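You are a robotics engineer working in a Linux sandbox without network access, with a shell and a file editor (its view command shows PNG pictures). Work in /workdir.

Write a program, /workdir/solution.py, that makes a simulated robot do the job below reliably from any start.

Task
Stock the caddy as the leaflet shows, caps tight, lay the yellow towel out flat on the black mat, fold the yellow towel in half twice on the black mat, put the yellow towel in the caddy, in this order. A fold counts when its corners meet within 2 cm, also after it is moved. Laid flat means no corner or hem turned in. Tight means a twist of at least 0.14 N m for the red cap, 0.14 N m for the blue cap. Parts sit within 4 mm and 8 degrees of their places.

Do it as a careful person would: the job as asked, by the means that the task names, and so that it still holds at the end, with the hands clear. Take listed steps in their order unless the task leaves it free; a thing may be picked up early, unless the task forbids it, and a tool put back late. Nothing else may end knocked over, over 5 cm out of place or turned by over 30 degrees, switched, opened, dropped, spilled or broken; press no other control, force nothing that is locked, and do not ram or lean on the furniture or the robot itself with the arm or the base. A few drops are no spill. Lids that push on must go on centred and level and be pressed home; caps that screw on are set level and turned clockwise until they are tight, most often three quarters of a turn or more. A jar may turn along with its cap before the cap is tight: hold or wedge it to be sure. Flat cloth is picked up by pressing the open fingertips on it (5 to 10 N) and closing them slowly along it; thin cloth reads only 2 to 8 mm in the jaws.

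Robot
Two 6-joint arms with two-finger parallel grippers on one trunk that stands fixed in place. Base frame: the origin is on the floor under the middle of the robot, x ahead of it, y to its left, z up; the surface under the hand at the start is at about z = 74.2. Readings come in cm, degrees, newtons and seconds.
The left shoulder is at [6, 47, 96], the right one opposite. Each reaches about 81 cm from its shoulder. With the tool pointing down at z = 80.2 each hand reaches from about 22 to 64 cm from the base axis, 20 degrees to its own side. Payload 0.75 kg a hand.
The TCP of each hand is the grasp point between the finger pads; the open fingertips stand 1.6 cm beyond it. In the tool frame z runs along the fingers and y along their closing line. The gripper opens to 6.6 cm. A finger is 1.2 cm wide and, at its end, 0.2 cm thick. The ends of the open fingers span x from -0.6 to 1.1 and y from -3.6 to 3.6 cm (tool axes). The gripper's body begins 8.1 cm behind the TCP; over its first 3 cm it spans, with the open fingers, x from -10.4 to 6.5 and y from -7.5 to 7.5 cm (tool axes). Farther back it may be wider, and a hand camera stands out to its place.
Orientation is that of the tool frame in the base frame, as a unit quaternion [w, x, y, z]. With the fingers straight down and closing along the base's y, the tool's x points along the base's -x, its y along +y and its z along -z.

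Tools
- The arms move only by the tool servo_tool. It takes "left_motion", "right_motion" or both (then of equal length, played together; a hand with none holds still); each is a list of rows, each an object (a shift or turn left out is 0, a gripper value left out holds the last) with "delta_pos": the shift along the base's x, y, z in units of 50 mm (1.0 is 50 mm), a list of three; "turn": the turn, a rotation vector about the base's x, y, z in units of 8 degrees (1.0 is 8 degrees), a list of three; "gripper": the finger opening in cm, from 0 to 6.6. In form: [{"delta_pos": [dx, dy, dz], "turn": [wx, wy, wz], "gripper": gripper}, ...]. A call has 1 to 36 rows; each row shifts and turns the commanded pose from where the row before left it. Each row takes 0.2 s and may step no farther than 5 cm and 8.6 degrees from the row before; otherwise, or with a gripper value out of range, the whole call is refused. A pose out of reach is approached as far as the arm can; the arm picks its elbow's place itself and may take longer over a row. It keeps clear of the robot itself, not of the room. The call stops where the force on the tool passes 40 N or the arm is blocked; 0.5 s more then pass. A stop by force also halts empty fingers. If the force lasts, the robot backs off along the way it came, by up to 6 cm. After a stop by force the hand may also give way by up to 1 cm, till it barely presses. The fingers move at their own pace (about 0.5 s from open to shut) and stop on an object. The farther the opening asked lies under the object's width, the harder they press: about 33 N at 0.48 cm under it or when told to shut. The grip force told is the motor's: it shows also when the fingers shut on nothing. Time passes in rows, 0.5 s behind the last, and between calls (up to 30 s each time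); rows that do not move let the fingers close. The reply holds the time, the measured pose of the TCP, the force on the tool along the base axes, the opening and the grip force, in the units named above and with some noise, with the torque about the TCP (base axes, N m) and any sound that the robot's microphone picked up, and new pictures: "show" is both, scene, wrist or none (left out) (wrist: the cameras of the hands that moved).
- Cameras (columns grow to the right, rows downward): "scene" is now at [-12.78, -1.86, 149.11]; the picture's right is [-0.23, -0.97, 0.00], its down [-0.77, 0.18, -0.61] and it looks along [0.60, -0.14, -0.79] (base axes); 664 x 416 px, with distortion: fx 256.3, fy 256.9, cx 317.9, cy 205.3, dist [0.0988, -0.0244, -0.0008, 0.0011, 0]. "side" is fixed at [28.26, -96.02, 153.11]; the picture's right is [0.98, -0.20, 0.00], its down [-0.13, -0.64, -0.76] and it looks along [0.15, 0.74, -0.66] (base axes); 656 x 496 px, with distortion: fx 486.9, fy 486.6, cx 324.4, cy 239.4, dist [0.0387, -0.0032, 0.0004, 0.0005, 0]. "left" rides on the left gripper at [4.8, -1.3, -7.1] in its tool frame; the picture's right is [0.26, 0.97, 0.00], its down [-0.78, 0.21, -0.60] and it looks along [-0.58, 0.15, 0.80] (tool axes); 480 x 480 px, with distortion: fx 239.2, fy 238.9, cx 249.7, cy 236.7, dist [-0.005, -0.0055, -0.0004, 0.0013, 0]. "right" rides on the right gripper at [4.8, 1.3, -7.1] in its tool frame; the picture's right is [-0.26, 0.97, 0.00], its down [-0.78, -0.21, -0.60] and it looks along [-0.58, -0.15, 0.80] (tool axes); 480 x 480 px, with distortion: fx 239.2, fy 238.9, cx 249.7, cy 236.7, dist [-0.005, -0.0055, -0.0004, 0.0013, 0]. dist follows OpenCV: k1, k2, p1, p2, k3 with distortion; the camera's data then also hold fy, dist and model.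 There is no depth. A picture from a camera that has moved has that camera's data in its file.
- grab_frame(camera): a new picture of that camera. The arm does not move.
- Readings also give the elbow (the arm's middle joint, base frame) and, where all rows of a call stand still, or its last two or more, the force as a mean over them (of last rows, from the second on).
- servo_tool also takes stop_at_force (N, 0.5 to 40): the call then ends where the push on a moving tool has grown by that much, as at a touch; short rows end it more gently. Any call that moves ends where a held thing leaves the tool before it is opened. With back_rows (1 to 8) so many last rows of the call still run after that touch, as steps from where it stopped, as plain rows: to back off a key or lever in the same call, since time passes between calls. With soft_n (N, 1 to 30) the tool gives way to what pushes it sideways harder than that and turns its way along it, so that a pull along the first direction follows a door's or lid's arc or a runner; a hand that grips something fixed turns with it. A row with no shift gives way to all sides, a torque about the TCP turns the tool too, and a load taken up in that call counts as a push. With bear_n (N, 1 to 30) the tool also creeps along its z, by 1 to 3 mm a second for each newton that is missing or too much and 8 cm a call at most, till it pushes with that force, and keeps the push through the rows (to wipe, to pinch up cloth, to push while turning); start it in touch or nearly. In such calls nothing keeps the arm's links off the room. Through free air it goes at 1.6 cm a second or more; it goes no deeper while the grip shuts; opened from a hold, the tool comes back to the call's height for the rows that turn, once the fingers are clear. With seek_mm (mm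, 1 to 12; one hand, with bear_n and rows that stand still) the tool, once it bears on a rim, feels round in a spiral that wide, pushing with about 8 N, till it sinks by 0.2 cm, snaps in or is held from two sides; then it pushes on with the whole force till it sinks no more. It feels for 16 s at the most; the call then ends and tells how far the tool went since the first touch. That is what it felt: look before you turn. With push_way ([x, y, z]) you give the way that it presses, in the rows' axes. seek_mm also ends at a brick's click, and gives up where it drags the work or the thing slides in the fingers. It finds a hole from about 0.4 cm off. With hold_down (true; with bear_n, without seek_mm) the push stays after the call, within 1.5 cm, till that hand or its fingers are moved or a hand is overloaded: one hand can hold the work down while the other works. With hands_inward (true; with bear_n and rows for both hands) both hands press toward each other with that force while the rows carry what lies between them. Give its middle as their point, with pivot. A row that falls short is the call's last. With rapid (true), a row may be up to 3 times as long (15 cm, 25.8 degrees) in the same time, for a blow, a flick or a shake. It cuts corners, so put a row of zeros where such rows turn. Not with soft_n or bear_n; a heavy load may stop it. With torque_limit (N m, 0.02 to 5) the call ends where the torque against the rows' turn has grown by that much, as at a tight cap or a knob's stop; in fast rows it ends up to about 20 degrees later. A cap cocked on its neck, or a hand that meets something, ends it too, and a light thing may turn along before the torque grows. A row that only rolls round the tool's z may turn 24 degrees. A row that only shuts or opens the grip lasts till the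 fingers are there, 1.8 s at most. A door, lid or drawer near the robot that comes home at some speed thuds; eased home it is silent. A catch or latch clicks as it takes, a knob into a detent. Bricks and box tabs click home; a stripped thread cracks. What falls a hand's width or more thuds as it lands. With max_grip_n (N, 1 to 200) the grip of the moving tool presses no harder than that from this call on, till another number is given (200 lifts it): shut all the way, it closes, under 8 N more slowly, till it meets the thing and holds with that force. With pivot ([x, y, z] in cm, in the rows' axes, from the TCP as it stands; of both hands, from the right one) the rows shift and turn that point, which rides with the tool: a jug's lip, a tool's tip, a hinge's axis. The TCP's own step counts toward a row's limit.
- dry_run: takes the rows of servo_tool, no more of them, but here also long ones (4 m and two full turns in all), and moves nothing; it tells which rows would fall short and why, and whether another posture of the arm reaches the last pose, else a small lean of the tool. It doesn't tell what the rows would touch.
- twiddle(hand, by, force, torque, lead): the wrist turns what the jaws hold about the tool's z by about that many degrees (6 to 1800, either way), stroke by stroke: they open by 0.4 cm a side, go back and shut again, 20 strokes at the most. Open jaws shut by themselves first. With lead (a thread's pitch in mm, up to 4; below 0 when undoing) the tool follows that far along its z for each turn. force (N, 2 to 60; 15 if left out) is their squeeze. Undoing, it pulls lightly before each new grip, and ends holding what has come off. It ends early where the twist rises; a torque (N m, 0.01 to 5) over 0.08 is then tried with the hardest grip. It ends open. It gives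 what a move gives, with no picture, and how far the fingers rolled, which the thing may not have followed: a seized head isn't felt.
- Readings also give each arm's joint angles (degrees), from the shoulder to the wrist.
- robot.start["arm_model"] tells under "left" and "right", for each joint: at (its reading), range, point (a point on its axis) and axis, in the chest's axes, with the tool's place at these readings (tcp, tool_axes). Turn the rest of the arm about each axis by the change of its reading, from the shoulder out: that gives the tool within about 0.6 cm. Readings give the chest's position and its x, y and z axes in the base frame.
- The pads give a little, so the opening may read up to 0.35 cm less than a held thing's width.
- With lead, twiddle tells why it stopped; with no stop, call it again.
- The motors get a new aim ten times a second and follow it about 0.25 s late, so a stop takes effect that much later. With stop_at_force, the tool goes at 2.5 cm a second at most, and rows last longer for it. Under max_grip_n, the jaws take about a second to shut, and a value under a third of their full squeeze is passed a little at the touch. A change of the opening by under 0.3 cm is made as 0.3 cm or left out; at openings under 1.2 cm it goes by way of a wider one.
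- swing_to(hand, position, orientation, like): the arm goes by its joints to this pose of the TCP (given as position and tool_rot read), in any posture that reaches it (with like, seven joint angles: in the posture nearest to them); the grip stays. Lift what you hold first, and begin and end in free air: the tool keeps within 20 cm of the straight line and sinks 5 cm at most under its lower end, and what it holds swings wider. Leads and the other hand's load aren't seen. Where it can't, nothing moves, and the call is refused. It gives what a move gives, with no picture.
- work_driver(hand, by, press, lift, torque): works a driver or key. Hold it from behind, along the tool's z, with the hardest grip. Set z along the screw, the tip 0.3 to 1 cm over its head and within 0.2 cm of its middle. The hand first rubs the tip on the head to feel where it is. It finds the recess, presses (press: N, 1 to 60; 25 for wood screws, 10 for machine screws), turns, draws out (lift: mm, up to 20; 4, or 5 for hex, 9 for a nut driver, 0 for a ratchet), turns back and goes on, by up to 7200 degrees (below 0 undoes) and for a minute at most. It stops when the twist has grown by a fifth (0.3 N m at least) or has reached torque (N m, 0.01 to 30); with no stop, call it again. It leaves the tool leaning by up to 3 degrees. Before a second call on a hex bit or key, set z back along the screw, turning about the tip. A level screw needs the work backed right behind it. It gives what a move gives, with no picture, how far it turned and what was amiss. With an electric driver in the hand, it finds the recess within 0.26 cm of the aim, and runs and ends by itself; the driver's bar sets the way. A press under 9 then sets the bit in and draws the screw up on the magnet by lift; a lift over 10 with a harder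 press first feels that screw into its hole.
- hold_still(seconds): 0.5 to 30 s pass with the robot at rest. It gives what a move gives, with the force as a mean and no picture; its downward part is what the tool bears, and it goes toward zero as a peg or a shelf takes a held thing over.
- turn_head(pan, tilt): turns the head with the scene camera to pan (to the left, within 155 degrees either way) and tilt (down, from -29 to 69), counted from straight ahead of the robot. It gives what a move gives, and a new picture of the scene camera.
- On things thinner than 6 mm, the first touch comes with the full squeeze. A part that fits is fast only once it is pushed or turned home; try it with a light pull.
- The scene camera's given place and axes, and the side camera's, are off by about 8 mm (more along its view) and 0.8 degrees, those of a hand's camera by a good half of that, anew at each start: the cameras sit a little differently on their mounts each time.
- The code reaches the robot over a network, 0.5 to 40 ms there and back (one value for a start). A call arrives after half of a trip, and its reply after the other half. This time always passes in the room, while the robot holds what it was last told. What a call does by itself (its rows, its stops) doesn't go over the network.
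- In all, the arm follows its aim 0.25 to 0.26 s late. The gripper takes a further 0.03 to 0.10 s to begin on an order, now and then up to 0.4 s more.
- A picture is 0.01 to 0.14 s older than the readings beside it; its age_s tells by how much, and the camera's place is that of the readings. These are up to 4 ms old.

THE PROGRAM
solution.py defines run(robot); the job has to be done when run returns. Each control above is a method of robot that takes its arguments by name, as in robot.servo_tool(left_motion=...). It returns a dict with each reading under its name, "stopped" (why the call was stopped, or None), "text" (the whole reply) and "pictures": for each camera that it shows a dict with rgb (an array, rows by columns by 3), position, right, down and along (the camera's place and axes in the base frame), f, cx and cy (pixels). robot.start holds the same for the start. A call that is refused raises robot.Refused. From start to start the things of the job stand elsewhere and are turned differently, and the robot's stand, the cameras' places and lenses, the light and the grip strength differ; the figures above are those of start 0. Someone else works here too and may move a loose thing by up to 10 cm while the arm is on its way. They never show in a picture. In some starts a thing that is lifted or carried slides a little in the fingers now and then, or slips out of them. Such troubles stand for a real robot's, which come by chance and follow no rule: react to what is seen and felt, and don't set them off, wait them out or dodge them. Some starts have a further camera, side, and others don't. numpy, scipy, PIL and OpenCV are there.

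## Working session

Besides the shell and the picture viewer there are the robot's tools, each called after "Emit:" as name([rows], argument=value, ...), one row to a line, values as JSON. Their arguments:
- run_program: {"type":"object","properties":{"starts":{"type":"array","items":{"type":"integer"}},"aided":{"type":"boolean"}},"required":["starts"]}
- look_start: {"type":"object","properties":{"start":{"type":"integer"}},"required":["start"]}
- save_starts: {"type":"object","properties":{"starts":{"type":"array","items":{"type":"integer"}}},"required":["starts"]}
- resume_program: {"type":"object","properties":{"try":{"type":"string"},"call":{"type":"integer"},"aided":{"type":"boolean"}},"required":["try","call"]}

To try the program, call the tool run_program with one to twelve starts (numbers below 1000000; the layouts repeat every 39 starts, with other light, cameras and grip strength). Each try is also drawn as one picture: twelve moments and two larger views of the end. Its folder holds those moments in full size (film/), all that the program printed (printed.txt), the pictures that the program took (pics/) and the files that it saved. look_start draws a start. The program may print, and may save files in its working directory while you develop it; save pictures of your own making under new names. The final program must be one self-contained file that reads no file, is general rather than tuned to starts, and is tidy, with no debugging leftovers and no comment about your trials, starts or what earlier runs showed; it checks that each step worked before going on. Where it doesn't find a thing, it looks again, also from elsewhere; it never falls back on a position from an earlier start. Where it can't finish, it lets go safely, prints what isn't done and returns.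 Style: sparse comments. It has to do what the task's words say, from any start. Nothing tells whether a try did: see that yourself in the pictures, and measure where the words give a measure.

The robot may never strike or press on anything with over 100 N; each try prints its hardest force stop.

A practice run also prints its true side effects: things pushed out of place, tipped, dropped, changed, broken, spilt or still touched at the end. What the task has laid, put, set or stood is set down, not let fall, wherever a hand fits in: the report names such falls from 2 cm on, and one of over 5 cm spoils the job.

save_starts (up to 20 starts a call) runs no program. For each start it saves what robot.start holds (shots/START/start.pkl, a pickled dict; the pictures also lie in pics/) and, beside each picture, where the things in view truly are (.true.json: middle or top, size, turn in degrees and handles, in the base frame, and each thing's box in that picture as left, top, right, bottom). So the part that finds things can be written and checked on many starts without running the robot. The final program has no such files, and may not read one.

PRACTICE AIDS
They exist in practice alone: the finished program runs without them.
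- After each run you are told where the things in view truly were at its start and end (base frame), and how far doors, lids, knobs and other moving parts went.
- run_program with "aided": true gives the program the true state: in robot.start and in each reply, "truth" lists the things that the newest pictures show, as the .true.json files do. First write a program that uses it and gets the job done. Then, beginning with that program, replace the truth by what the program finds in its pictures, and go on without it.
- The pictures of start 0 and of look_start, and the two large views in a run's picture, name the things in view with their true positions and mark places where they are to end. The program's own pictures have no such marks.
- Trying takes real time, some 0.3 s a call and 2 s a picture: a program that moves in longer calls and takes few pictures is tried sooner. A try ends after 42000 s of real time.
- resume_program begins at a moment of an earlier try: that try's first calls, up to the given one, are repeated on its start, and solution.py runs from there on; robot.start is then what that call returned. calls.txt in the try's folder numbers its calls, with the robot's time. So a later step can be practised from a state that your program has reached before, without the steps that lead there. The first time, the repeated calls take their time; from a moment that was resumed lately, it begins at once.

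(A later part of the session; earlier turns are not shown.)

```bash
cd /workdir && cat src/50_cloth.py
```

```text
# ---------------------------------------------------------------- the towel

TOWEL = 32.0
CLOTH = MAT_TOP + 0.2
NIPPED, CLOSEST = 0.06, 23.0
BAY_SIZE, OVERSHOOT = 21.6, 4.5
PINCH_FORCE, SLIDE_FORCE = 7, 3
TABLETOP = Chart((16, -72), (76, 58), 0.25)


class Shape:
    """The towel's outline, seen from above."""

    def __init__(self, chart, contour):
        self.cell = chart.cell
        self.rim = np.column_stack([chart.low + contour[:, 0, ::-1] * chart.cell, np.full(len(contour), CLOTH)])
        self.inside = chart.xy[cv2.drawContours(np.zeros(chart.xy.shape[:2], np.uint8), [contour], 0, 1, -1) > 0]
        self.area, self.middle = len(self.inside) * chart.cell ** 2, at_height(self.inside.mean(0), CLOTH)

    def around(self, point, radius=3.5):
        """The bearing into the cloth from a point of its rim, and the angle that it fills there."""
        near = self.inside[np.linalg.norm(self.inside - point[:2], axis=1) < radius]
        return bearing(near.mean(0) - point[:2]), 360 * len(near) * self.cell ** 2 / (math.pi * radius ** 2)

    def closest(self, point):
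        return at_height(self.inside[np.linalg.norm(self.inside - point[:2], axis=1).argmin()], CLOTH)

    def entry(self, point, way):
        """Where the line through `point` along the bearing `way` enters the cloth."""
        offsets = self.rim - point
        aside = abs(offsets @ heading(way + 90))
        depths = offsets[aside < aside.min() + 0.6] @ heading(way)
        return point + np.median(depths[depths < depths.min() + 1.5]) * heading(way)

    def squared(self, point, way, back=3.0):
        """Where the two edges cross that meet near `point`; a corner itself may be curled."""
        for side in (1, -1, 1):
            along, across = way + 45 * side, way - 45 * side
            point = point + (self.entry(point + back * heading(across), along) - point) @ heading(along) * heading(along)
        return point

    def straddled(self, tip, way, width):
        """The middle of the deepest line across a tip on which the cloth is narrower than `width`."""
        along, across = np.array([heading(way)[:2], heading(way + 90)[:2]]) @ (self.inside - tip[:2]).T
        for depth in np.arange(4.0, 1.6, -0.1):
            band = across[along < depth]
            if np.ptp(band) < width:
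                break
        return tip + depth * heading(way) + (band.min() + band.max()) / 2 * heading(way + 90)

    def tip(self, way, near=None, within=4.0):
        """The point of the rim that lies farthest back against the bearing `way`."""
        depth = self.rim @ heading(way)
        if near is not None:
            depth = depth + 3 * np.maximum(np.linalg.norm(self.rim - near, axis=1) - within, 0)
        return self.rim[depth.argmin()]

    def corners(self):
        """Near right, far right, far left and near left, and the bearing of the sides that run ahead."""
        ahead = wrap(cv2.minAreaRect(self.rim[:, :2].astype(np.float32))[2], 90)
        return [self.tip(ahead + 45 + 90 * k) for k in range(4)], ahead

    def stray(self, corners):
        """How far the rim strays from the quadrilateral."""
        polygon = np.array(corners, np.float32)[:, :2].copy()
        return max(abs(cv2.pointPolygonTest(polygon, (float(x), float(y)), True)) for x, y, _ in self.rim)


def spot_towel(view, chart=TABLETOP, z=CLOTH):
    hue = chart.lay(view, view.share["yellow"], z) > 0.5
    if hue.sum() * chart.cell ** 2 < 3:
        return None
    paint = chart.lay(view, view.field["yellow"], z)
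    mask = (hue & (paint > 0.3 * np.median(paint[hue]))).astype(np.uint8)
    return Shape(chart, max(cv2.findContours(mask, cv2.RETR_EXTERNAL, cv2.CHAIN_APPROX_NONE)[0], key=cv2.contourArea))


class Hold:
    """A pinch at a point of the rim: at a "tip", a "square" corner or an "edge". `way` leads from there into the cloth.

    The inner finger stands `depth` in along the bearing `into`; the outer one pushes the rim up against it."""

    def __init__(self, point, way, kind="tip", into=None, depth=2.8, aside=0.0, yaw=None, lean=6, step=0.125):
        self.point, self.way, self.kind, self.lean = point, way, kind, lean
        self.into = way if into is None else into
        self.yaw = self.into + 90 if yaw is None else yaw
        self.grip, self.opening, self.step = depth * heading(self.into) + aside, depth + 0.9, step

    def deepen(self):
        self.grip, self.opening, self.step = self.grip + 0.6 * heading(self.into), self.opening + 0.8, self.step + 0.12

    def dip(self, opening):
        """The tilt that has the outer finger on the mat while the inner one stands on the layers."""
        return min(math.degrees(self.step / opening), 12)

    def middle(self):
        return self.point + self.grip - self.opening / 2 * heading(self.into)

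    def standing(self, arm):
        return arm.standing(self.middle() - 0.2 * UP, self.yaw, self.lean, self.into, self.dip(self.opening))

    def pose(self, arm):
        pose = self.standing(arm)[0]
        if pose is None:
            raise Failure(f"the {arm.name} hand can't reach the towel")
        return pose

    def find(self, view, within=3.5):
        shape = spot_towel(view, Chart(self.point - within - 6, self.point + within + 6, 0.1))
        if shape is None:
            raise Failure("the towel is not where it was")
        point = shape.entry(self.point, self.way) if self.kind == "edge" else shape.tip(self.way, self.point, within)
        if self.kind == "square":
            point = min(shape.squared(point, self.way), point, key=lambda one: span(one, point) > 2)
        if self.kind == "stack":
            self.grip = shape.straddled(point, self.way, self.opening - 0.2) - 0.6 * heading(self.way) - point
        if span(point, self.point) > within + 2:
            raise Failure("the towel is not where it was")
        note("find", self.kind, point, point - self.point, wrap(shape.around(point)[0] - self.way), shape.around(point)[1], self.grip)  #dbg
        self.point = point


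class Tuck(Hold):
    """A pinch that closes across the way into the cloth, and gathers all layers into a ridge.

    At a "stack" of corners both fingers stand on the mat; a "heap" is taken wherever the fingers come down."""

    def __init__(self, point, way, kind, depth, opening, lean=6):
        super().__init__(point, way, kind, way + 90, yaw=way, lean=lean, step=0.0)
        self.grip, self.opening = depth * heading(way), opening

    def deepen(self):
        self.grip, self.opening = self.grip + 0.5 * heading(self.way), min(self.opening + 0.8, WIDE_OPEN)

    def middle(self):
        return self.point + self.grip

    def find(self, view, within=3.5):
        if self.kind != "heap":
            super().find(view, within)


class Stroke(namedtuple("Stroke", "corner way distance")):
    """One finger holds the cloth `distance` behind a corner; the other wipes the corner out along the bearing `way`."""

    def pose(self, arm):
        point = self.corner - self.distance * heading(self.way) - 0.2 * UP
        pose, cost = arm.standing(point, self.way - 90 * arm.side, into=self.way, dip=1.5)
        return pose if cost < 45 and arm.joints(pose.shifted(4 * heading(self.way)))[2] > 40 else None


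def fingertips(arm):
    return arm.pose.at(TIP)


class Folder:
    def __init__(self, rig, mat):
        self.rig, self.mat = rig, mat
        self.near = mat.p[0] - MAT_SIZE[0] / 2
        self.held, self.slants, self.tried = {}, {}, []
        self.layered, self.bay = False, None

    def holding(self, arm, point, turn):
        return arm.facing(point, 0, turn, TIP, self.slants.get(arm, 0 * UP))

    def survey(self):
        shape = self.rig.search(spot_towel, "towel")
        report("survey", shape)  #dbg
        return shape

    def glance(self):
        shape = spot_towel(self.rig.overview())
        if shape is None:
            raise Failure("the towel is not in sight")
        report("glance", shape)  #dbg
        return shape

    def sweep(self, ways, dips, width, force, steps):
        """Bears down and takes the jaws to `width`, while the finger on the side that `ways` points to stands still."""
        rig, left = self.rig, steps
        while left > 0:
            rows = {}
            for arm, way in ways.items():
                side = arm.pose.R[:, 1] * np.sign(arm.pose.R[:, 1] @ heading(way))
                roll = np.cross(side, UP) * np.clip(dips[arm] - math.degrees(side[2]), -8, 8) / steps
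                side = at_height(side, 0)
                widths = np.linspace(arm.width, max(width, 1.3), left + 1).tolist() + [0.0] * (width == 0)
                shift, out = side * (arm.width - width) / 2, heading(arm.outward(arm.read.p))
                slack = at_height(arm.read.p - arm.aim.p + 0.15 * unit(shift) + 0.4 * out * np.clip(2 * unit(shift) @ out, -1, 1), 0)
                rows[arm] = [{"delta_pos": (slack / 5).tolist()}, {"delta_pos": [0, 0, 0]}] + [
                    {"delta_pos": (side * (before - after) / 10).tolist(), "turn": (roll / 8 * (after > 0)).tolist(), "gripper": after}
                    for before, after in zip(widths, widths[1:])] + [{"gripper": width}]
                arm.aim = arm.aim.nudged(np.r_[slack + shift, left * roll])
            was = {arm: fingertips(arm) + arm.width / 2 * heading(way) for arm, way in ways.items()}  #dbg
            reply = rig.play(rows, bear_n=force, push_way=DOWN, max_grip_n=200)
            note("sweep", *(arm.width for arm in ways), "anchor slid", *(fingertips(arm) + arm.width / 2 * heading(way) - was[arm] for arm, way in ways.items()), (reply["stopped"] or "")[:60])  #dbg
            cut_short = reply["stopped"] and "limit" not in reply["stopped"]
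            left = left - 1 if cut_short and any(abs(arm.width - width) > 0.9 for arm in ways) else 0

    def gather(self, arms):
        for _ in range(3):
            if self.rig.jaws(arms, 0, 0, bear_n=PINCH_FORCE, push_way=DOWN, max_grip_n=200)["stopped"] is None:
                return

    def touch(self, goals, force):
        self.rig.steer({arm: goal.raised(3) for arm, goal in goals.items()}, step=2.0)
        self.rig.descend(goals, 1.4, 0.5)
        self.rig.press(goals, force, 4)
        note("pressed", *(arm.pose.to(goal)[:3] for arm, goal in goals.items()), *(fingertips(arm) for arm in goals))  #dbg

    def pinch(self, holds):
        rig, missing = self.rig, dict(holds)
        self.slants = {arm: slant for arm, slant in self.slants.items() if arm in self.held}
        for _ in range(3):
            rig.travel({arm: hold.pose(arm).raised(7) for arm, hold in missing.items()}, 88, grip=WIDE_OPEN)
            for arm, hold in missing.items():
                hold.find(rig.look(arm))
            rig.play({arm: [{"gripper": hold.opening}] for arm, hold in missing.items()})
            self.touch({arm: hold.pose(arm) for arm, hold in missing.items()}, PINCH_FORCE)
            grips = {arm: hold.grip + at_height(fingertips(arm) - hold.middle(), 0) for arm, hold in missing.items()}
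            if any(isinstance(hold, Tuck) for hold in missing.values()):
                self.gather(missing)
            else:
                self.sweep({arm: hold.into for arm, hold in missing.items()}, {arm: hold.dip(2.0) for arm, hold in missing.items()}, 0, PINCH_FORCE - 1, 3)
            was = [LOG[-1]["reply"][arm.name + "_finger_force"] for arm in missing]  #dbg
            rig.jaws(missing, 0, 0)
            note("squeeze", *was, *(LOG[-1]["reply"][arm.name + "_finger_force"] for arm in missing))  #dbg
            for arm in missing: snap(rig, arm, "shut")  #dbg
            lifted = {arm: [arm.pose.raised(3)] for arm in missing}
            for _ in range(2):
                with suppress(Failure):
                    rig.move(lifted, step=0.8)
                    break
            for arm, hold in list(missing.items()):
                note("grip", grips[arm], arm.width, LOG[-1]["reply"][arm.name + "_finger_force"])  #dbg
                if 2 * NIPPED < arm.width < 1.4:
                    missing.pop(arm).grip = grips[arm]
                    self.held[arm] = fingertips(arm), wrap(bearing(arm.pose.R[:, 1]) - 90 - arm.outward(hold.point))
                else:
                    hold.deepen()
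            if not missing:
                return
        raise Failure("the towel doesn't come into the fingers")

    def iron(self, strokes):
        goals = {arm: stroke.pose(arm) for arm, stroke in strokes.items()}
        self.rig.travel({arm: goal.raised(5) for arm, goal in goals.items()}, 82, grip=0)
        self.touch(goals, 2)
        for arm in goals: snap(self.rig, arm, "anchored")  #dbg
        self.sweep({arm: stroke.way + 180 for arm, stroke in strokes.items()}, dict.fromkeys(goals, -1.5), WIDE_OPEN, 2, 7)
        for arm in goals: snap(self.rig, arm, "swept")  #dbg
        self.rig.move({arm: [arm.pose.raised(7)] for arm in goals}, step=2.0)
        for arm in goals: snap(self.rig, arm, "ironed")  #dbg

    def lead(self, ways, step=3.0):
        """Leads the fingertips that hold the towel along straight legs, given as (point, yaw)."""
        paths = {arm: [] for arm in ways}
        for stops in zip(*ways.values()):
            excess = sum(heading(arm.outward(point)) * max(norm(point - arm.shoulder) - FULL_REACH, 0)
                         for arm, (point, _) in zip(ways, stops))
            stops = [(point - excess, yaw) for point, yaw in stops]
            turns = {arm: self.held[arm][1] if yaw is None else np.clip(wrap(yaw - arm.outward(point)), -150, 150)
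                     for arm, (point, yaw) in zip(ways, stops)}
            count = max(1, *(math.ceil(max(norm(point - self.held[arm][0]) / step, abs(turns[arm] - self.held[arm][1]) / 40))
                             for arm, (point, _) in zip(ways, stops)))
            for arm, (point, _) in zip(ways, stops):
                (start, was), turn = self.held[arm], turns[arm]
                paths[arm] += [self.holding(arm, start + (point - start) * k, was + (turn - was) * k)
                               for k in np.arange(1, count + 1) / count]
                self.held[arm] = point, turn
        self.rig.move(paths, step=4.9)
        note("led", *(fingertips(arm) for arm in ways), *(arm.width for arm in self.held))  #dbg
        if not all(NIPPED < arm.width < 1.4 for arm in self.held):
            raise Failure("the towel is not in the fingers")

    def release(self, *arms, at=None, rise=0.4, lift=7.0, opening=2.2):
        rig = self.rig
        goals = {arm: self.holding(arm, at_height((at or {}).get(arm, self.held[arm][0]), MAT_TOP + rise), self.held[arm][1])
                 for arm in arms}
        rig.descend(goals, 0.8, 0.0)
        if at:
            rig.settle(goals, 0.3, 2)
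        for arm in arms: snap(rig, arm, "down")  #dbg
        rig.jaws(arms, *sorted({min(opening, 2.2), opening}))
        note("open", *(fingertips(arm) - goal.at(TIP) for arm, goal in goals.items()))  #dbg
        for arm in arms:
            del self.held[arm]
< truncated lines 289-482 >
...0, 180, 180, 0), (-90, -90, 90, 90)):
            stroke = Stroke(corner + 2.2 * heading(ahead + inward), ahead + outward, min(TOWEL + 1.5 - length, 6.5))
            able = [arm for arm in self.rig.arms if stroke.pose(arm)]
            if able and length < TOWEL - 2:
                arm = min(able, key=lambda one: span(corner, one.shoulder))
                self.iron({arm: stroke})
                self.rig.park(arm)

    def state(self):
        shape = self.survey()
        corners, ahead = shape.corners()
        sides = vec(*(span(corners[k - 1], corners[k]) for k in range(4)))
        note("state", shape.area, ahead, sides, shape.stray(corners), self.on_mat(corners), clock(), *(corner[:2] for corner in corners))  #dbg
        return shape, corners, ahead, sides

    def flatten(self):
        """Gives the corners and the bearing of the towel, once it lies flat on the mat."""
        lays, y = 0, np.clip(-8, self.mat.p[1] - 3, self.mat.p[1] + 3)
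        for rounds_left in range(OPT["rounds"], -1, -1):
            try:
                shape, corners, ahead, sides = self.state()
                if CLOSEST + 2 < max(sides[::2]) < TOWEL - 2 < min(sides[1::2]) and shape.stray(corners) < 2.5:
                    self.unhem(corners, ahead, sides)
                    shape, corners, ahead, sides = self.state()
                far = near = 0
                opened = min(sides) > TOWEL - 6 and shape.area > 0.92 * TOWEL ** 2 and shape.stray(corners) < 3
                if opened:
                    far, near = self.tidy(corners, ahead)
                    shape, corners, ahead, sides = self.state()
                smooth = min(sides) > TOWEL - 2 and shape.stray(corners) < 1.6 and shape.area > 1.03 * TOWEL ** 2
                note("judged", opened, smooth, far, near)  #dbg
                if opened and clock() > OPT["late"]: smooth, far, near = True, 0, 0; note("LATE")  #dbg
                if opened and smooth and max(far, near) < 1 and self.on_mat(corners) and abs(ahead) < 12:
                    return corners, ahead
                if not rounds_left:
                    break
                if clock() > OPT["late"] + 150: break  #dbg
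                holds = self.hems(corners, ahead, (-90, 90))
                reached = all(hold.standing(arm)[1] < 60 for arm, hold in holds.items())
                lays += 1
                if sides[0] < CLOSEST + 1 or shape.area < 0.7 * TOWEL ** 2 or not reached or lays > (7 if opened else 3):
                    lays = 0
                    self.spread(shape)
                elif near > 1.2 or (max(far, near) > 1 and self.on_mat(corners)) or sides[0] < TOWEL - 3:
                    self.pinch({arm: Hold(hold.point, hold.way, yaw=hold.way - 90 * arm.side, depth=2.4) for arm, hold in holds.items()})
                    self.lay_away(shape.middle)
                else:
                    self.pinch(holds)
                    self.lay_out(shape.middle, y)
            except Failure as failure:
                note("FAIL", failure)  #dbg
                self.drop()
        raise Failure("the towel doesn't come to lie flat")

    def folded(self, sizes):
        """Gives the corners and the bearing of the towel, if it lies on the mat as a rectangle of these sides."""
        shape, corners, ahead, sides = self.state()
        if abs(sides - np.tile(sizes, 2)).max() > 4.5 or shape.stray(corners) > 3.2 or not self.on_mat(corners):
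            raise Failure("the fold is not even")
        return corners, ahead

    def drape(self, holds, angle, line):
        """Hangs the towel and turns it by `angle`, draws its lower half onto the mat with the hem at `line`,
        and brings the held edge back onto that hem. So the held corners need not turn over."""
        middle, turn, ways, marks = sum(hold.point for hold in holds.values()) / 2, rot(0, 0, angle), {}, {}
        for arm, hold in holds.items():
            was, ahead = heading(hold.into), heading(hold.into + angle)
            depth = hold.grip @ was
            length, offset = TOWEL + 1.4 - depth, hold.point + hold.grip - depth * was - middle
            start, end = middle + 14 * was, line - 7 * ahead
            legs = [(-7, length + 3)] * 3 + [(-6, length - 0.5), (3, length - 3), (11, length - 6.5), (22, 16.5),
                                             (20, 12), (15, 12), (7.5, 6)]
            ways[arm] = [(middle + offset + 6 * was + 14 * UP, hold.yaw)]
            ways[arm] += [(start + (end - start) * k + rot(0, 0, k * angle) @ offset + (length + 3) * UP, hold.yaw + k * angle)
                          for k in (0, 0.25, 0.5, 0.75)]
            ways[arm] += [(line + turn @ offset + by * ahead + height * UP, hold.yaw + angle) for by, height in legs]
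            marks[arm] = Hold(line + vec(0.8, -2.6, 0) + turn @ (hold.point - middle), hold.way + angle, "square")
        self.lead({arm: stops[:8] for arm, stops in ways.items()}, 3.0)
        snap(self.rig, None, "hang")  #dbg
        self.lead({arm: stops[8:13] for arm, stops in ways.items()}, 2.0)
        snap(self.rig, None, "drawn")  #dbg
        self.lead({arm: stops[13:] for arm, stops in ways.items()}, 2.0)
        snap(self.rig, None, "over")  #dbg
        for arm, mark in marks.items():
            mark.find(self.rig.look(arm), 4.5)
        one, other = (mark.point for mark in marks.values())
        first, second = (hold.point for hold in holds.values())
        turn = rot(0, 0, bearing(one - other) - bearing(first - second))
        ends = {arm: (one + other) / 2 + turn @ (hold.point + hold.grip - 0.3 * heading(hold.into) - middle) for arm, hold in holds.items()}
        note("ends", *ends.values())  #dbg
        self.lead({arm: [(at_height(end, CLOTH + 2.2), ways[arm][-1][1])] for arm, end in ends.items()}, 1.5)
        self.release(*holds, at=ends, rise=0.9, lift=5.0)
        return marks.values()

    def fold_once(self, corners, ahead):
        """Leaves a strip that runs ahead, with the corners on its right."""
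        holds = self.hems(corners, ahead, (-90, -90))
        self.pinch(holds)
        self.layered = True
        line = vec(max(self.near + 20, 46.5), min(self.mat.p[1] + 4.3, -17), CLOTH)
        near, far = self.drape(holds, 90 - ahead, line)
        self.rig.park(self.rig.left)
        self.iron({self.rig.right: Stroke(far.point - vec(0.8, 0, 0), -75, 4.2)})
        self.iron({self.rig.right: Stroke(near.point + vec(0.8, 0, 0), -105, 4.2)})

    def left_behind(self, arm):
        """How much cloth lies on the mat on the outer side of a lifted tuck."""
        view, tip = self.rig.look(arm), fingertips(arm)
        view.hide(arm.pose.at(list(product((-1, 4.5), (-0.9, 0.9), (-1, 2)))), 0)
        chart = Chart(tip - 9, tip + 9, 0.1)
        out, aside = np.moveaxis((chart.xy - tip[:2]) @ arm.pose.R[:2, :2], 2, 0)
        return chart.lay(view, view.share["yellow"], CLOTH)[(out > 0) & (abs(aside) < 2.5)].sum() * chart.cell ** 2

    def take_corners(self, arm, hold):
        """Lifts the corners that lie on each other in one pinch, and gives the place where they lay."""
        for _ in range(3):
            self.pinch({arm: hold})
            start = at_height(self.held[arm][0], CLOTH)
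            self.lead({arm: [(start + 3 * heading(hold.way) + 7 * UP, None)]}, 2.0)
            left = self.left_behind(arm)
            note("@peeled", left, towel())  #dbg
            if left < 1.2:
                return start
            self.lead({arm: [(start + 2 * UP, None)]}, 2.0)
            self.release(arm, at={arm: start}, rise=0.6, opening=4.5)
            self.pat(self.sight(hold.point, hold.way), hold.way)
        raise Failure("the lowest corner doesn't come into the fingers")

    def sight(self, corner, way, slope=0.0):
        """The cloth's tip near `corner`, from the right hand; `slope` turns the way in which it must stand out."""
        arm = self.rig.right
        self.rig.travel({arm: Hold(corner, way, yaw=way, depth=2.0).pose(arm).raised(7)}, 82, grip=WIDE_OPEN)
        tip = Hold(corner, way + slope)
        tip.find(self.rig.look(arm), 5)
        note("@sight", "right", tip.point, towel())  #dbg
        return tip.point

    def pat(self, corner, way):
        """Presses the ridge of a pinch out of the corners at `corner`."""
        arm = self.rig.right
        goal = arm.standing(corner + 2.2 * heading(way) + 0.4 * UP, way - 90, 0)[0]
        self.rig.travel({arm: goal.raised(5)}, 80, grip=0)
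        self.touch({arm: goal}, 8)
        self.rig.press([arm], 8, 6)
        self.rig.move({arm: [arm.pose.raised(7)]}, step=2.0)
        snap(self.rig, arm, "patted")  #dbg

    def crease(self, start, way, inward):
        """Presses half a towel's length of a fold, from `start` along the bearing `way`. A crease keeps the layers in register."""
        rig, arm, along = self.rig, self.rig.right, heading(way)
        middle = start + TOWEL / 4 * along
        yaw = arm.outward(middle) + wrap(inward - arm.outward(middle), 180)
        rig.travel({arm: arm.facing(middle + 9 * UP, 0, yaw - arm.outward(middle), TIP)}, 84, grip=WIDE_OPEN)
        shape = spot_towel(rig.look(arm), Chart(middle - 14, middle + 14, 0.1), CLOTH + 0.5)
        if shape is None:
            raise Failure("the towel is not where it was")
        for by in (-3.3, 3.3, 0):
            one, other = (shape.entry(middle + (by + aside) * along, inward) for aside in (-3, 3))
            point = at_height((one + other) / 2 + 0.3 * heading(inward), CLOTH + 0.2)
            goal, cost = arm.standing(point, yaw + np.clip(wrap(bearing(other - one) - way), -8, 8), 0)
            if cost < 35:
                rig.steer({arm: goal.raised(3)}, step=3.0)
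                rig.descend({arm: goal}, 1.6, 0.5)
                rig.press([arm], 12, 7)
                note("creased", point, fingertips(arm) - point, cost)  #dbg
                if not by: snap(rig, arm, "crease")  #dbg
                rig.move({arm: [arm.pose.raised(3.2)]}, step=3.0)

    def slide(self, tip, goal, ahead):
        """Draws the top half with the fingertips, so that its corners go from `tip` to `goal`; the fold rolls along."""
        rig, arm, along, across = self.rig, self.rig.right, heading(ahead), heading(ahead + 90)
        skew = 2 * math.degrees(math.atan2((tip - goal) @ across, TOWEL + (tip - goal) @ along))
        grip = 8 * across - 7 * along
        pose = arm.standing(tip + rot(0, 0, skew) @ grip + 0.3 * UP, ahead + skew, 0)[0]
        rig.travel({arm: pose.raised(5)}, 80, grip=WIDE_OPEN)
        self.touch({arm: pose}, SLIDE_FORCE)
        end, turn = goal + rot(0, 0, -skew) @ (fingertips(arm) - tip), -skew
        for _ in range(4):
            shift = at_height(end - fingertips(arm), 0)
            if norm(shift) < 0.2:
                break
            count = 1 + math.ceil(norm(shift) / 0.7)
            arm.aim = arm.aim.nudged(np.r_[shift, 0, 0, turn])
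            rig.play({arm: [{"delta_pos": (shift / count / 5).tolist(), "turn": [0, 0, turn / count / 8]}] * count},
                     bear_n=SLIDE_FORCE, push_way=DOWN)
            note("@slid", "right", shift, end - fingertips(arm), arm.aim.p - arm.read.p, towel())  #dbg
            turn = 0.0
        rig.command({arm: [Pose(arm.read.p, arm.aim.R), Pose(arm.read.p + 6 * UP, arm.aim.R)]}, step=2.0)

    def fold_again(self, corners, ahead):
        """Takes the near end of the strip over onto the far one. The hands work close together, so they lean apart."""
        rig, (left, right) = self.rig, self.rig.arms
        along, across, inward = heading(ahead), heading(ahead + 90), heading(ahead + 135)
        pair = Tuck(corners[0], ahead + 45, "stack", 2.4, WIDE_OPEN)
        spine = Hold(corners[3], ahead - 45, "tip", ahead, 2.4, -1.0 * across, ahead - 90, 33, 0.3)
        start = self.take_corners(right, pair)
        self.slants[right] = 34 * across
        self.lead({right: [(start + 3 * UP, ahead + 45)]})
        snap(self.rig, right, "leant")  #dbg
        self.pinch({left: spine})
        self.slants[left] = -self.slants[right]
        apart, middle = max((spine.point + spine.grip - start) @ across - 1, 10.0), np.mean(corners, 0)
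        draw = (max(self.near + 5, 33) - middle[0]) * along
        mark, start = Hold(corners[1] + draw, ahead + 135, "square"), start + ((middle + draw - start) @ along) * along

        def over(by, height, yaw):
            point = start + by * along + height * UP
            self.lead({left: [(point + apart * across, ahead - 90)], right: [(point, ahead + yaw)]}, 2.0)

        for leg in ((-10.5, 10.5, 45), (-5, 12, 45), (1, 12, 55), (5.5, 9.5, 55)):
            over(*leg)
        mark.find(rig.look(right))
        corner = mark.point - 0.7 * along + 0.2 * across
        end = corner + (pair.grip @ heading(pair.way) + 5.3) * inward
        note("@end", mark.point, pair.grip, end, apart, towel())  #dbg
        over(7.5, 8, -45)
        self.lead({left: [(end + 10.2 * across + 1.5 * along + 3.5 * UP, ahead - 90)], right: [(end + 3.5 * UP, ahead - 45)]}, 1.5)
        self.release(left, rise=1.6, lift=5.0)
        self.guide({left: fingertips(left) + vec(-4, 8, 5)})
        rig.park(left)
        self.slants = {right: 30 * inward}
        self.lead({right: [(end + 3.3 * UP, ahead - 45)]}, 1.5)
        self.release(right, at={right: end}, rise=2.0, opening=5.0)
        self.slants = {}
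        tip = self.pat(right, corner, ahead + 135)
        note("protrusion", tip - corner, span(tip, corner))  #dbg

    def stow(self, corners, ahead, bay):
        """Carries the towel by all four corners at once, and lays it down along a diagonal of the bay."""
        arm, way, length, slope = self.rig.right, ahead + 135, 19.5, bay.R @ heading(-45)
        start, self.bay = self.take_corners(arm, Tuck(corners[1], way, "stack", 2.4, WIDE_OPEN, -3)), bay
        yaw = arm.outward(start) + self.held[arm][1] + wrap(bearing(-slope) - way)
        self.lead({arm: [(start + 7 * heading(way) + (length + 7) * UP, None)]}, 2.0)
        self.lead({arm: [(bay.p - 11 * slope + (length + 7) * UP, yaw)] + [(bay.p - 11 * slope + (length + 2) * UP, yaw)] * 2}, 2.0)
        snap(self.rig, None, "hang")  #dbg
        self.lead({arm: [(bay.p + by * slope + height * UP, yaw)
                         for by, height in ((-10, length), (-3.5, length - 2.5), (2.5, length - 7), (7, 7), (9, 2.5))]}, 1.5)
        self.release(arm, rise=0.7, opening=5.0)
        self.pat(arm, bay.p + 11 * slope, bearing(-slope))
        self.rig.travel({arm: arm.facing(bay.p + 2 * slope, 0, 30 * arm.side, vec(2, 0, 20))}, 88, grip=WIDE_OPEN); snap(self.rig, arm, "bay")  #dbg
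        shape = self.rig.search(lambda view: spot_towel(view, z=CADDY_TOP), "towel")
        reach = abs(bay.local(shape.rim)[:, :2]).max()
        note("@stowed", shape.area, bay.local(shape.middle), reach, towel())  #dbg
        if reach > BAY_SIZE / 2 + 1.5 or not 0.12 < shape.area / TOWEL ** 2 < 0.31:
            raise Failure("the towel doesn't lie folded in the caddy")
```

```bash
cd /workdir && cat src/90_main.py && cat dev/foot.py && cat dev/build.sh && wc -l src/*
```

```text
# ---------------------------------------------------------------- the job

def fold_and_stow(folder, stocker):
    for tries_left in range(OPT["tries"])[::-1]:
        try:
            folder.fold_once(*folder.flatten())
            folder.fold_again(*folder.folded((TOWEL / 2, TOWEL)))
            folder.stow(*folder.folded((TOWEL / 2, TOWEL / 2)), stocker.bay())
            return
        except Failure as failure:
            note("FAIL", failure)  #dbg
            folder.drop()
            if not tries_left:
                raise


def run(robot):
    rig, undone = Rig(robot), ["stocking the caddy", "laying out, folding and stowing the towel"]
    try:
        mat = rig.calibrate()
        stocker = Stocker(rig, mat)
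        stocker.stock()
        undone.pop(0)
        fold_and_stow(Folder(rig, mat), stocker)
        print("Done.")
    except (Failure, robot.Refused) as failure:
        print(f"Not done: {', '.join(undone)} ({failure}).")
    with suppress(Failure, robot.Refused):
        rig.park(*rig.arms)


# ---- development harness
import pickle, traceback, time as _time
LOG, TRUTH, NOTES = [], {}, []
np.set_printoptions(suppress=True, precision=2, linewidth=200)
def _fmt(a):
    if isinstance(a, (float, np.floating)): return '%.2f' % a
    if isinstance(a, np.ndarray) and a.ndim == 1: return '[' + ' '.join('%.2f' % x for x in a) + ']'
    return str(a).replace('\n', ' ')
def note(*a):
    NOTES.append('%d %s' % (len(LOG) - 1, ' '.join(map(_fmt, a))))
    if ECHO: print(NOTES[-1])
ECHO = False
def truth(name, key):
    return np.array(TRUTH[name][key], float) if name in TRUTH and key in TRUTH[name] else np.full(3, np.nan)
def _tn(part): return part.colour + (' cap' if part.kind == 'cap' else ' sample bottle')
def foot_of(part): return truth(_tn(part), 'centre') - part.height / 2 * UP
def well_of(part): return at_height(truth('black mat', 'top') + vec(7.97, -36.5 + (5.79 if part.colour == 'red' else -5.79), 0), CADDY_TOP)
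def yaws(part): return 'yaw cap %s bottle %s tilt %s' % (truth(part.colour + ' cap', 'yaw'), truth(part.colour + ' sample bottle', 'yaw'), truth(part.colour + ' cap', 'tilt'))
OPT = {"rounds": 9, "tries": 1, "late": 750, "order": 1, "again": 800}
def choose(rig): OPT["order"] = 1 - 2 * (int(abs(rig.scene_error[0]) * 1e4) % 2); note("OPT", OPT)
def clock(): return max(e['reply'].get('clock', 0) for e in LOG[-12:])
def towel():
    t = TRUTH.get('yellow towel', {})
    return 'open %s top %s own %s' % (t.get('lies_open'), t.get('top_z'), str(t.get('own_corners')).replace(' ', ''))
def report(tag, shape): note('@' + tag, shape.area, towel())
def snap(rig, arm, tag):
    rig.picture(arm.name if arm else 'scene')
    if not arm:
        try: rig.picture('side')
        except Exception: pass
    note('@' + tag, arm.name if arm else '', towel())
class _Tap:
    def __init__(self, robot):
        self._r, self.Refused, self.start = robot, robot.Refused, robot.start
        self._keep('start', {}, robot.start)
    def _keep(self, name, args, reply):
        r = dict(reply); r['pictures'] = {c: {k: v for k, v in p.items() if k != 'rgb'} for c, p in reply.get('pictures', {}).items()}
        LOG.append({'call': name, 'args': args, 'reply': r, 'real': _time.time()})
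        for t in reply.get('truth') or []: TRUTH[t['name']] = t
    def __getattr__(self, name):
        def call(**args):
            reply = getattr(self._r, name)(**args); self._keep(name, args, reply); return reply
        return call
_run = run
def run(robot):
    try:
        _run(_Tap(robot))
    except Exception:
        note('EXC', traceback.format_exc()); print(traceback.format_exc()[-330:])
    finally:
        if not ECHO:
            pickle.dump(LOG, open('log.pkl', 'wb')); open('notes.txt', 'w').write('\n'.join(NOTES) + '\n')
#!/bin/bash
# dev/build.sh [main file] -> dev build;  dev/build.sh final -> clean build
cd /workdir
if [ "$1" = final ]; then cat src/[1-9]*.py | grep -v '#dbg' > solution.py
else cat src/[1-8]*.py ${1:-src/90_main.py} dev/foot.py > solution.py; fi
python3 -c "import ast;ast.parse(open('solution.py').read())" && wc -l solution.py
  132 src/10_base.py
  308 src/20_vision.py
  241 src/30_rig.py
  317 src/40_parts.py
  725 src/50_cloth.py
   29 src/90_main.py
 1752 total
```

```bash
cd /workdir && sed -n 283,486p src/50_cloth.py
```

```text
        for arm in arms: snap(rig, arm, "down")  #dbg
        rig.jaws(arms, *sorted({min(opening, 2.2), opening}))
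        note("open", *(fingertips(arm) - goal.at(TIP) for arm, goal in goals.items()))  #dbg
        for arm in arms:
            del self.held[arm]
        self.guide({arm: goal.at(TIP) + lift * UP for arm, goal in goals.items()})
        for arm in arms: snap(rig, arm, "freed")  #dbg

    def guide(self, points):
        """Takes empty fingertips to these points and keeps the way that they face."""
        self.rig.steer({arm: self.holding(arm, point, wrap(bearing(arm.pose.R[:, 1]) - 90 - arm.outward(point)))
                        for arm, point in points.items()}, step=2.0)

    def drop(self):
        """After a failure: whatever is still held is lowered onto the table and let go."""
        self.held = {arm: (fingertips(arm), turn) for arm, (_, turn) in self.held.items() if arm.width > NIPPED}
        with suppress(Failure):
            if any(point[2] > CLOTH + 9 for point, _ in self.held.values()):
                middle = np.mean([point for point, _ in self.held.values()], 0)
                spot = vec(np.clip(middle[0], self.near + 16, self.near + 24), np.clip(middle[1], self.mat.p[1] - 6, 20), 0)
                self.lead({arm: [(at_height(point, CLOTH + 46), None), (at_height(point + spot - middle, CLOTH + 46), None),
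                                 (at_height(point + spot - middle, CLOTH + 3), None)] for arm, (point, _) in self.held.items()}, 4.0)
        with suppress(Failure):
            if self.held:
                self.release(*self.held, rise=1.5)
        self.held = {}
        self.rig.jaws(self.rig.arms, 3.0)

    def trail(self, arm, hold):
        """Hangs the towel from one hand and draws it out across the table, so that a corner trails."""
        (point, turn), x = self.held[arm], self.near + 14
        start, yaw = vec(x, -14 * arm.side, CLOTH + 47), arm.outward(point) + turn - hold.way - 90 * arm.side
        self.lead({arm: [(0.75 * at_height(point, CLOTH + 26) + 0.25 * at_height(start, CLOTH + 26), None),
                         (start, yaw), (start, None)]}, 4.5)
        snap(self.rig, None, "hang")  #dbg
        self.lead({arm: [(vec(x, 8 * arm.side, CLOTH + 32), yaw), (vec(x, 31 * arm.side, CLOTH + 11), yaw)]})
        shape = self.glance()
        tail = shape.tip(90 * arm.side)
        note("kite", norm(fingertips(arm) - tail), tail, *shape.around(tail))  #dbg
        if norm(fingertips(arm) - tail) > 1.5 * TOWEL:
            raise Failure("the towel is not in the fingers")
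        return shape, tail

    def beside(self, arm, shape, tail):
        """A hold on one of the edges that meet at the tail."""
        count, options = len(shape.rim), []
        for step in (1, -1):
            rim = shape.rim[(np.linalg.norm(shape.rim - tail, axis=1).argmin() + step * np.arange(count)) % count]
            rim = rim[:(np.linalg.norm(rim - tail, axis=1) > 9.5).argmax() + 1]
            bend = abs(np.cross(unit(rim[-1] - rim[0]), rim - rim[0])[:, 2]).max()
            hold = Tuck(rim[-1], shape.around(rim[-1])[0], "edge", 1.3, 4.4)
            options.append((hold.standing(arm)[1] + 25 * bend - 2 * rim[-1][0], step, hold))
            note("beside", rim[-1], bend, options[-1][0])  #dbg
        return min(options)[2]

    def hang(self, start, way, length, body, square=True):
        """Lifts the towel by both hands and hangs it taut over `start`, across `way`; `square` turns the pads along it."""
        left, right = (self.held[arm][0] for arm in self.rig.arms)
        line, across, apart = bearing(left - right), wrap(way, 180) + 90, np.clip(span(left, right) - 1, CLOSEST, 27.5)
        swing, rise, ways = wrap(across - line), 0.375 * (left + right) + 0.25 * body, {}
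        for arm, (point, turn) in self.held.items():
            yaw, outward = arm.outward(point) + turn, arm.outward(start + heading(across) * arm.side * apart / 2)
            change = swing + square * wrap(line - yaw, 180)
            change -= 180 * np.sign(yaw + change - outward) * (abs(yaw + change - outward) > 175)
            note("hang", arm.name, turn, change - swing, swing, yaw + change - outward)  #dbg
            self.slants[arm] = 3 * (apart - 27.5) * arm.side * heading(across)
            ways[arm] = [(at_height(rise + (start - rise) * k, CLOTH + height) + heading(line + swing * k) * arm.side * apart / 2,
                          yaw + (0.2 + 0.8 * k) * change) for k, height in ((0, 15), (0.3, length), (0.65, length + 4), (1, length + 4))]
        self.lead(ways, 4.0)
        self.stretch(heading(across), TOWEL - 2.5 if square else TOWEL + 6)

    def stretch(self, across, limit):
        """Parts the hands till the towel holds them back, then eases off."""
        (left, right), lags = self.rig.arms, []
        for _ in range(14):
            self.rig.command({arm: [arm.aim.shifted(0.6 * arm.side * across)] for arm in self.held})
            lags.append((left.aim.p - left.read.p - right.aim.p + right.read.p) @ across)
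            pull, apart = lags[-1] - min(lags), span(fingertips(left), fingertips(right))
            note("stretch", apart, lags[-1])  #dbg
            if pull > 0.45 or apart > limit:
                break
        middle, apart = (self.held[left][0] + self.held[right][0]) / 2, max(apart - pull - 0.2, CLOSEST)
        self.lead({arm: [(middle + across * arm.side * apart / 2, None)] for arm in self.held})
        snap(self.rig, None, "hang")  #dbg

    def lay(self, start, way, length, drag):
        """Lays the hanging towel down from `start` along the bearing `way`, and draws it that way all the while."""
        middle = sum(point for point, _ in self.held.values()) / 2
        legs = [(length * k * (2 - k) + drag * k, max(length * (1 - k), 2)) for k in (0.02, 0.15, 0.3, 0.5, 0.7, 0.85, 1)]
        ways = {arm: [(at_height(point - middle + start + by * heading(way), CLOTH + height), arm.outward(point) + turn) for by, height in legs]
                for arm, (point, turn) in self.held.items()}
        self.lead(ways, 2.5)
        return {arm: stops[-1][0] for arm, stops in ways.items()}

    def lay_away(self, body):
        """Lays the towel away from the robot, which turns it over."""
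        start = vec(self.near + 3, 0, CLOTH)
        self.hang(start, 0, TOWEL - 1, body)
        self.lay(start, 0, TOWEL - 1, min(6, 35 - start[0]))
        self.release(*self.rig.arms, rise=0.9, lift=5)

    def lay_out(self, body, y):
        """Lays the towel toward the robot."""
        start = vec(min(self.near + TOWEL + 10.5, 69.5), y, CLOTH)
        self.hang(start, 180, TOWEL - 1, body)
        self.release(*self.rig.arms, at=self.lay(start, 180, TOWEL - 1, 6), rise=0.8, lift=5)

    def nearest(self, point):
        return min(self.rig.arms, key=lambda arm: span(point, arm.shoulder))

    def first_hold(self, shape):
        """A tip of the heap; or the middle of a folded towel, where only the top layer comes up."""
        stowed, options = self.bay and span(shape.closest(self.bay.p), self.bay.p) < 5, []
        if stowed or self.layered:
            point, self.layered = shape.closest(self.bay.p if stowed else shape.middle), False
            return self.nearest(point), Tuck(point + 0.7 * UP, self.nearest(point).outward(point), "heap", 0, 5.0)
        for point in shape.rim[::4]:
            arm, (way, angle) = self.nearest(point), shape.around(point)
            cost = angle + 6 * max(span(point, arm.shoulder) - 58, 0) + 60 * sum(span(point, other) < 3 for other in self.tried)
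            options.append((cost - 4 * span(point, shape.middle), len(options), arm, point, way))
        arm, point, way = min(options)[2:]
        self.tried.append(point)
        return arm, Tuck(point, way, "tip", 2.2, 4.4)

    def spread(self, shape):
        """Gets two neighbouring corners into the hands, and lays the towel open by them."""
        rig = self.rig
        arm, hold = self.first_hold(shape)
        for swaps in range(4):
            other = rig.arms[arm is rig.left]
            self.pinch({arm: hold})
            shape, tail = self.trail(arm, hold)
            if swaps and norm(fingertips(arm) - tail) > 42 - 3 * swaps:
                break
            self.lead({arm: [(vec(self.near + 14, 26 * arm.side, CLOTH + 2), None)]})
            self.release(arm)
            rig.park(arm)
            way = shape.around(tail)[0]
            hold = Hold(tail, way, yaw=way + 90 * other.side)
            arm = other if hold.standing(other)[1] < 70 else arm
        else:
            raise Failure("no corner of the towel is found")
        self.pinch({other: self.beside(other, shape, tail)})
        start, way = vec(self.near + 5, 7 * other.side, CLOTH), -12 * other.side
        self.hang(start, way, 0.8 * TOWEL, shape.middle, square=False)
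        self.lay(start, way, 0.8 * TOWEL, 4)
        self.release(other)
        rig.park(other)
        shape = self.glance()
        corner = shape.tip(way)
        note("second", corner, *shape.around(corner), norm(corner - fingertips(arm)))  #dbg
        if not CLOSEST < norm(corner - fingertips(arm)) < TOWEL + 5:
            raise Failure("the towel doesn't open")
        way = shape.around(corner)[0]
        self.pinch({other: Hold(corner, way, yaw=way - 90 * other.side)})
        self.lay_away(shape.middle)

    def hems(self, corners, ahead, yaws):
        return {arm: Hold(corner, ahead - 45 * arm.side, "square", ahead, 2.2, 1.2 * heading(ahead - 90 * arm.side), ahead + yaw)
                for arm, corner, yaw in zip(self.rig.arms, (corners[3], corners[0]), yaws)}

    def on_mat(self, corners):
        return all((abs(self.mat.local(corner)[:2]) < vec(*MAT_SIZE) / 2 + 0.4).all() for corner in corners)

    def inspect(self, corners):
        """For each hand's (corner, bearing into the cloth): where the corner belongs, and the cloth's nearest point."""
        self.rig.travel({arm: arm.facing(corner + 3 * heading(way), 0, 30 * arm.side, vec(1, 0, 15))
                         for arm, (corner, way) in corners.items()}, 88, grip=WIDE_OPEN)
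        found = {}
        for arm, (corner, way) in corners.items():
            shape = spot_towel(self.rig.look(arm), Chart(corner - 13, corner + 13, 0.1))
            if shape is None:
                raise Failure("the towel is not where it was")
            ideal = shape.squared(corner, way, 5.5)
            nearest = shape.rim[np.linalg.norm(shape.rim - ideal, axis=1).argmin()]
            found[arm] = ideal, nearest if (nearest - ideal) @ heading(way) > 0 else ideal
            note("inspect", arm.name, ideal, span(*found[arm]), shape.around(shape.tip(way, ideal), 2.5)[1], towel())  #dbg
        return found

    def tidy(self, corners, ahead):
        """Wipes out the corners that are turned in; gives by how much the far ones and the near ones still are."""
        worst = []
        for pair in ((2, 1), (3, 0)):
            ways = {arm: ahead + 45 + 90 * k for arm, k in zip(self.rig.arms, pair)}
            found, strokes = self.inspect({arm: (corners[k], ways[arm]) for arm, k in zip(ways, pair)}), {}
            for arm, (ideal, nearest) in found.items():
                gap, way = span(ideal, nearest), ways[arm] + 180
                stroke = Stroke(ideal, way + np.clip(wrap(bearing(ideal - nearest) - way), -20, 20), max(2 * gap + 1.2, 3.5))
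                if 0.8 < gap < 4 and stroke.pose(arm):
                    strokes[arm] = stroke
            if strokes:
                self.iron(strokes)
                found.update(self.inspect({arm: (stroke.corner, ways[arm]) for arm, stroke in strokes.items()}))
            worst.append(max(span(*points) for points in found.values()))
        return worst

    def unhem(self, corners, ahead, sides):
        """Wipes outward at both ends of the side hems, of which one lies turned in."""
        for corner, length, inward, outward in zip(corners, sides[[0, 2, 2, 0]], (0, 180, 180, 0), (-90, -90, 90, 90)):
            stroke = Stroke(corner + 2.2 * heading(ahead + inward), ahead + outward, min(TOWEL + 1.5 - length, 6.5))
            able = [arm for arm in self.rig.arms if stroke.pose(arm)]
            if able and length < TOWEL - 2:
                arm = min(able, key=lambda one: span(corner, one.shoulder))
                self.iron({arm: stroke})
```

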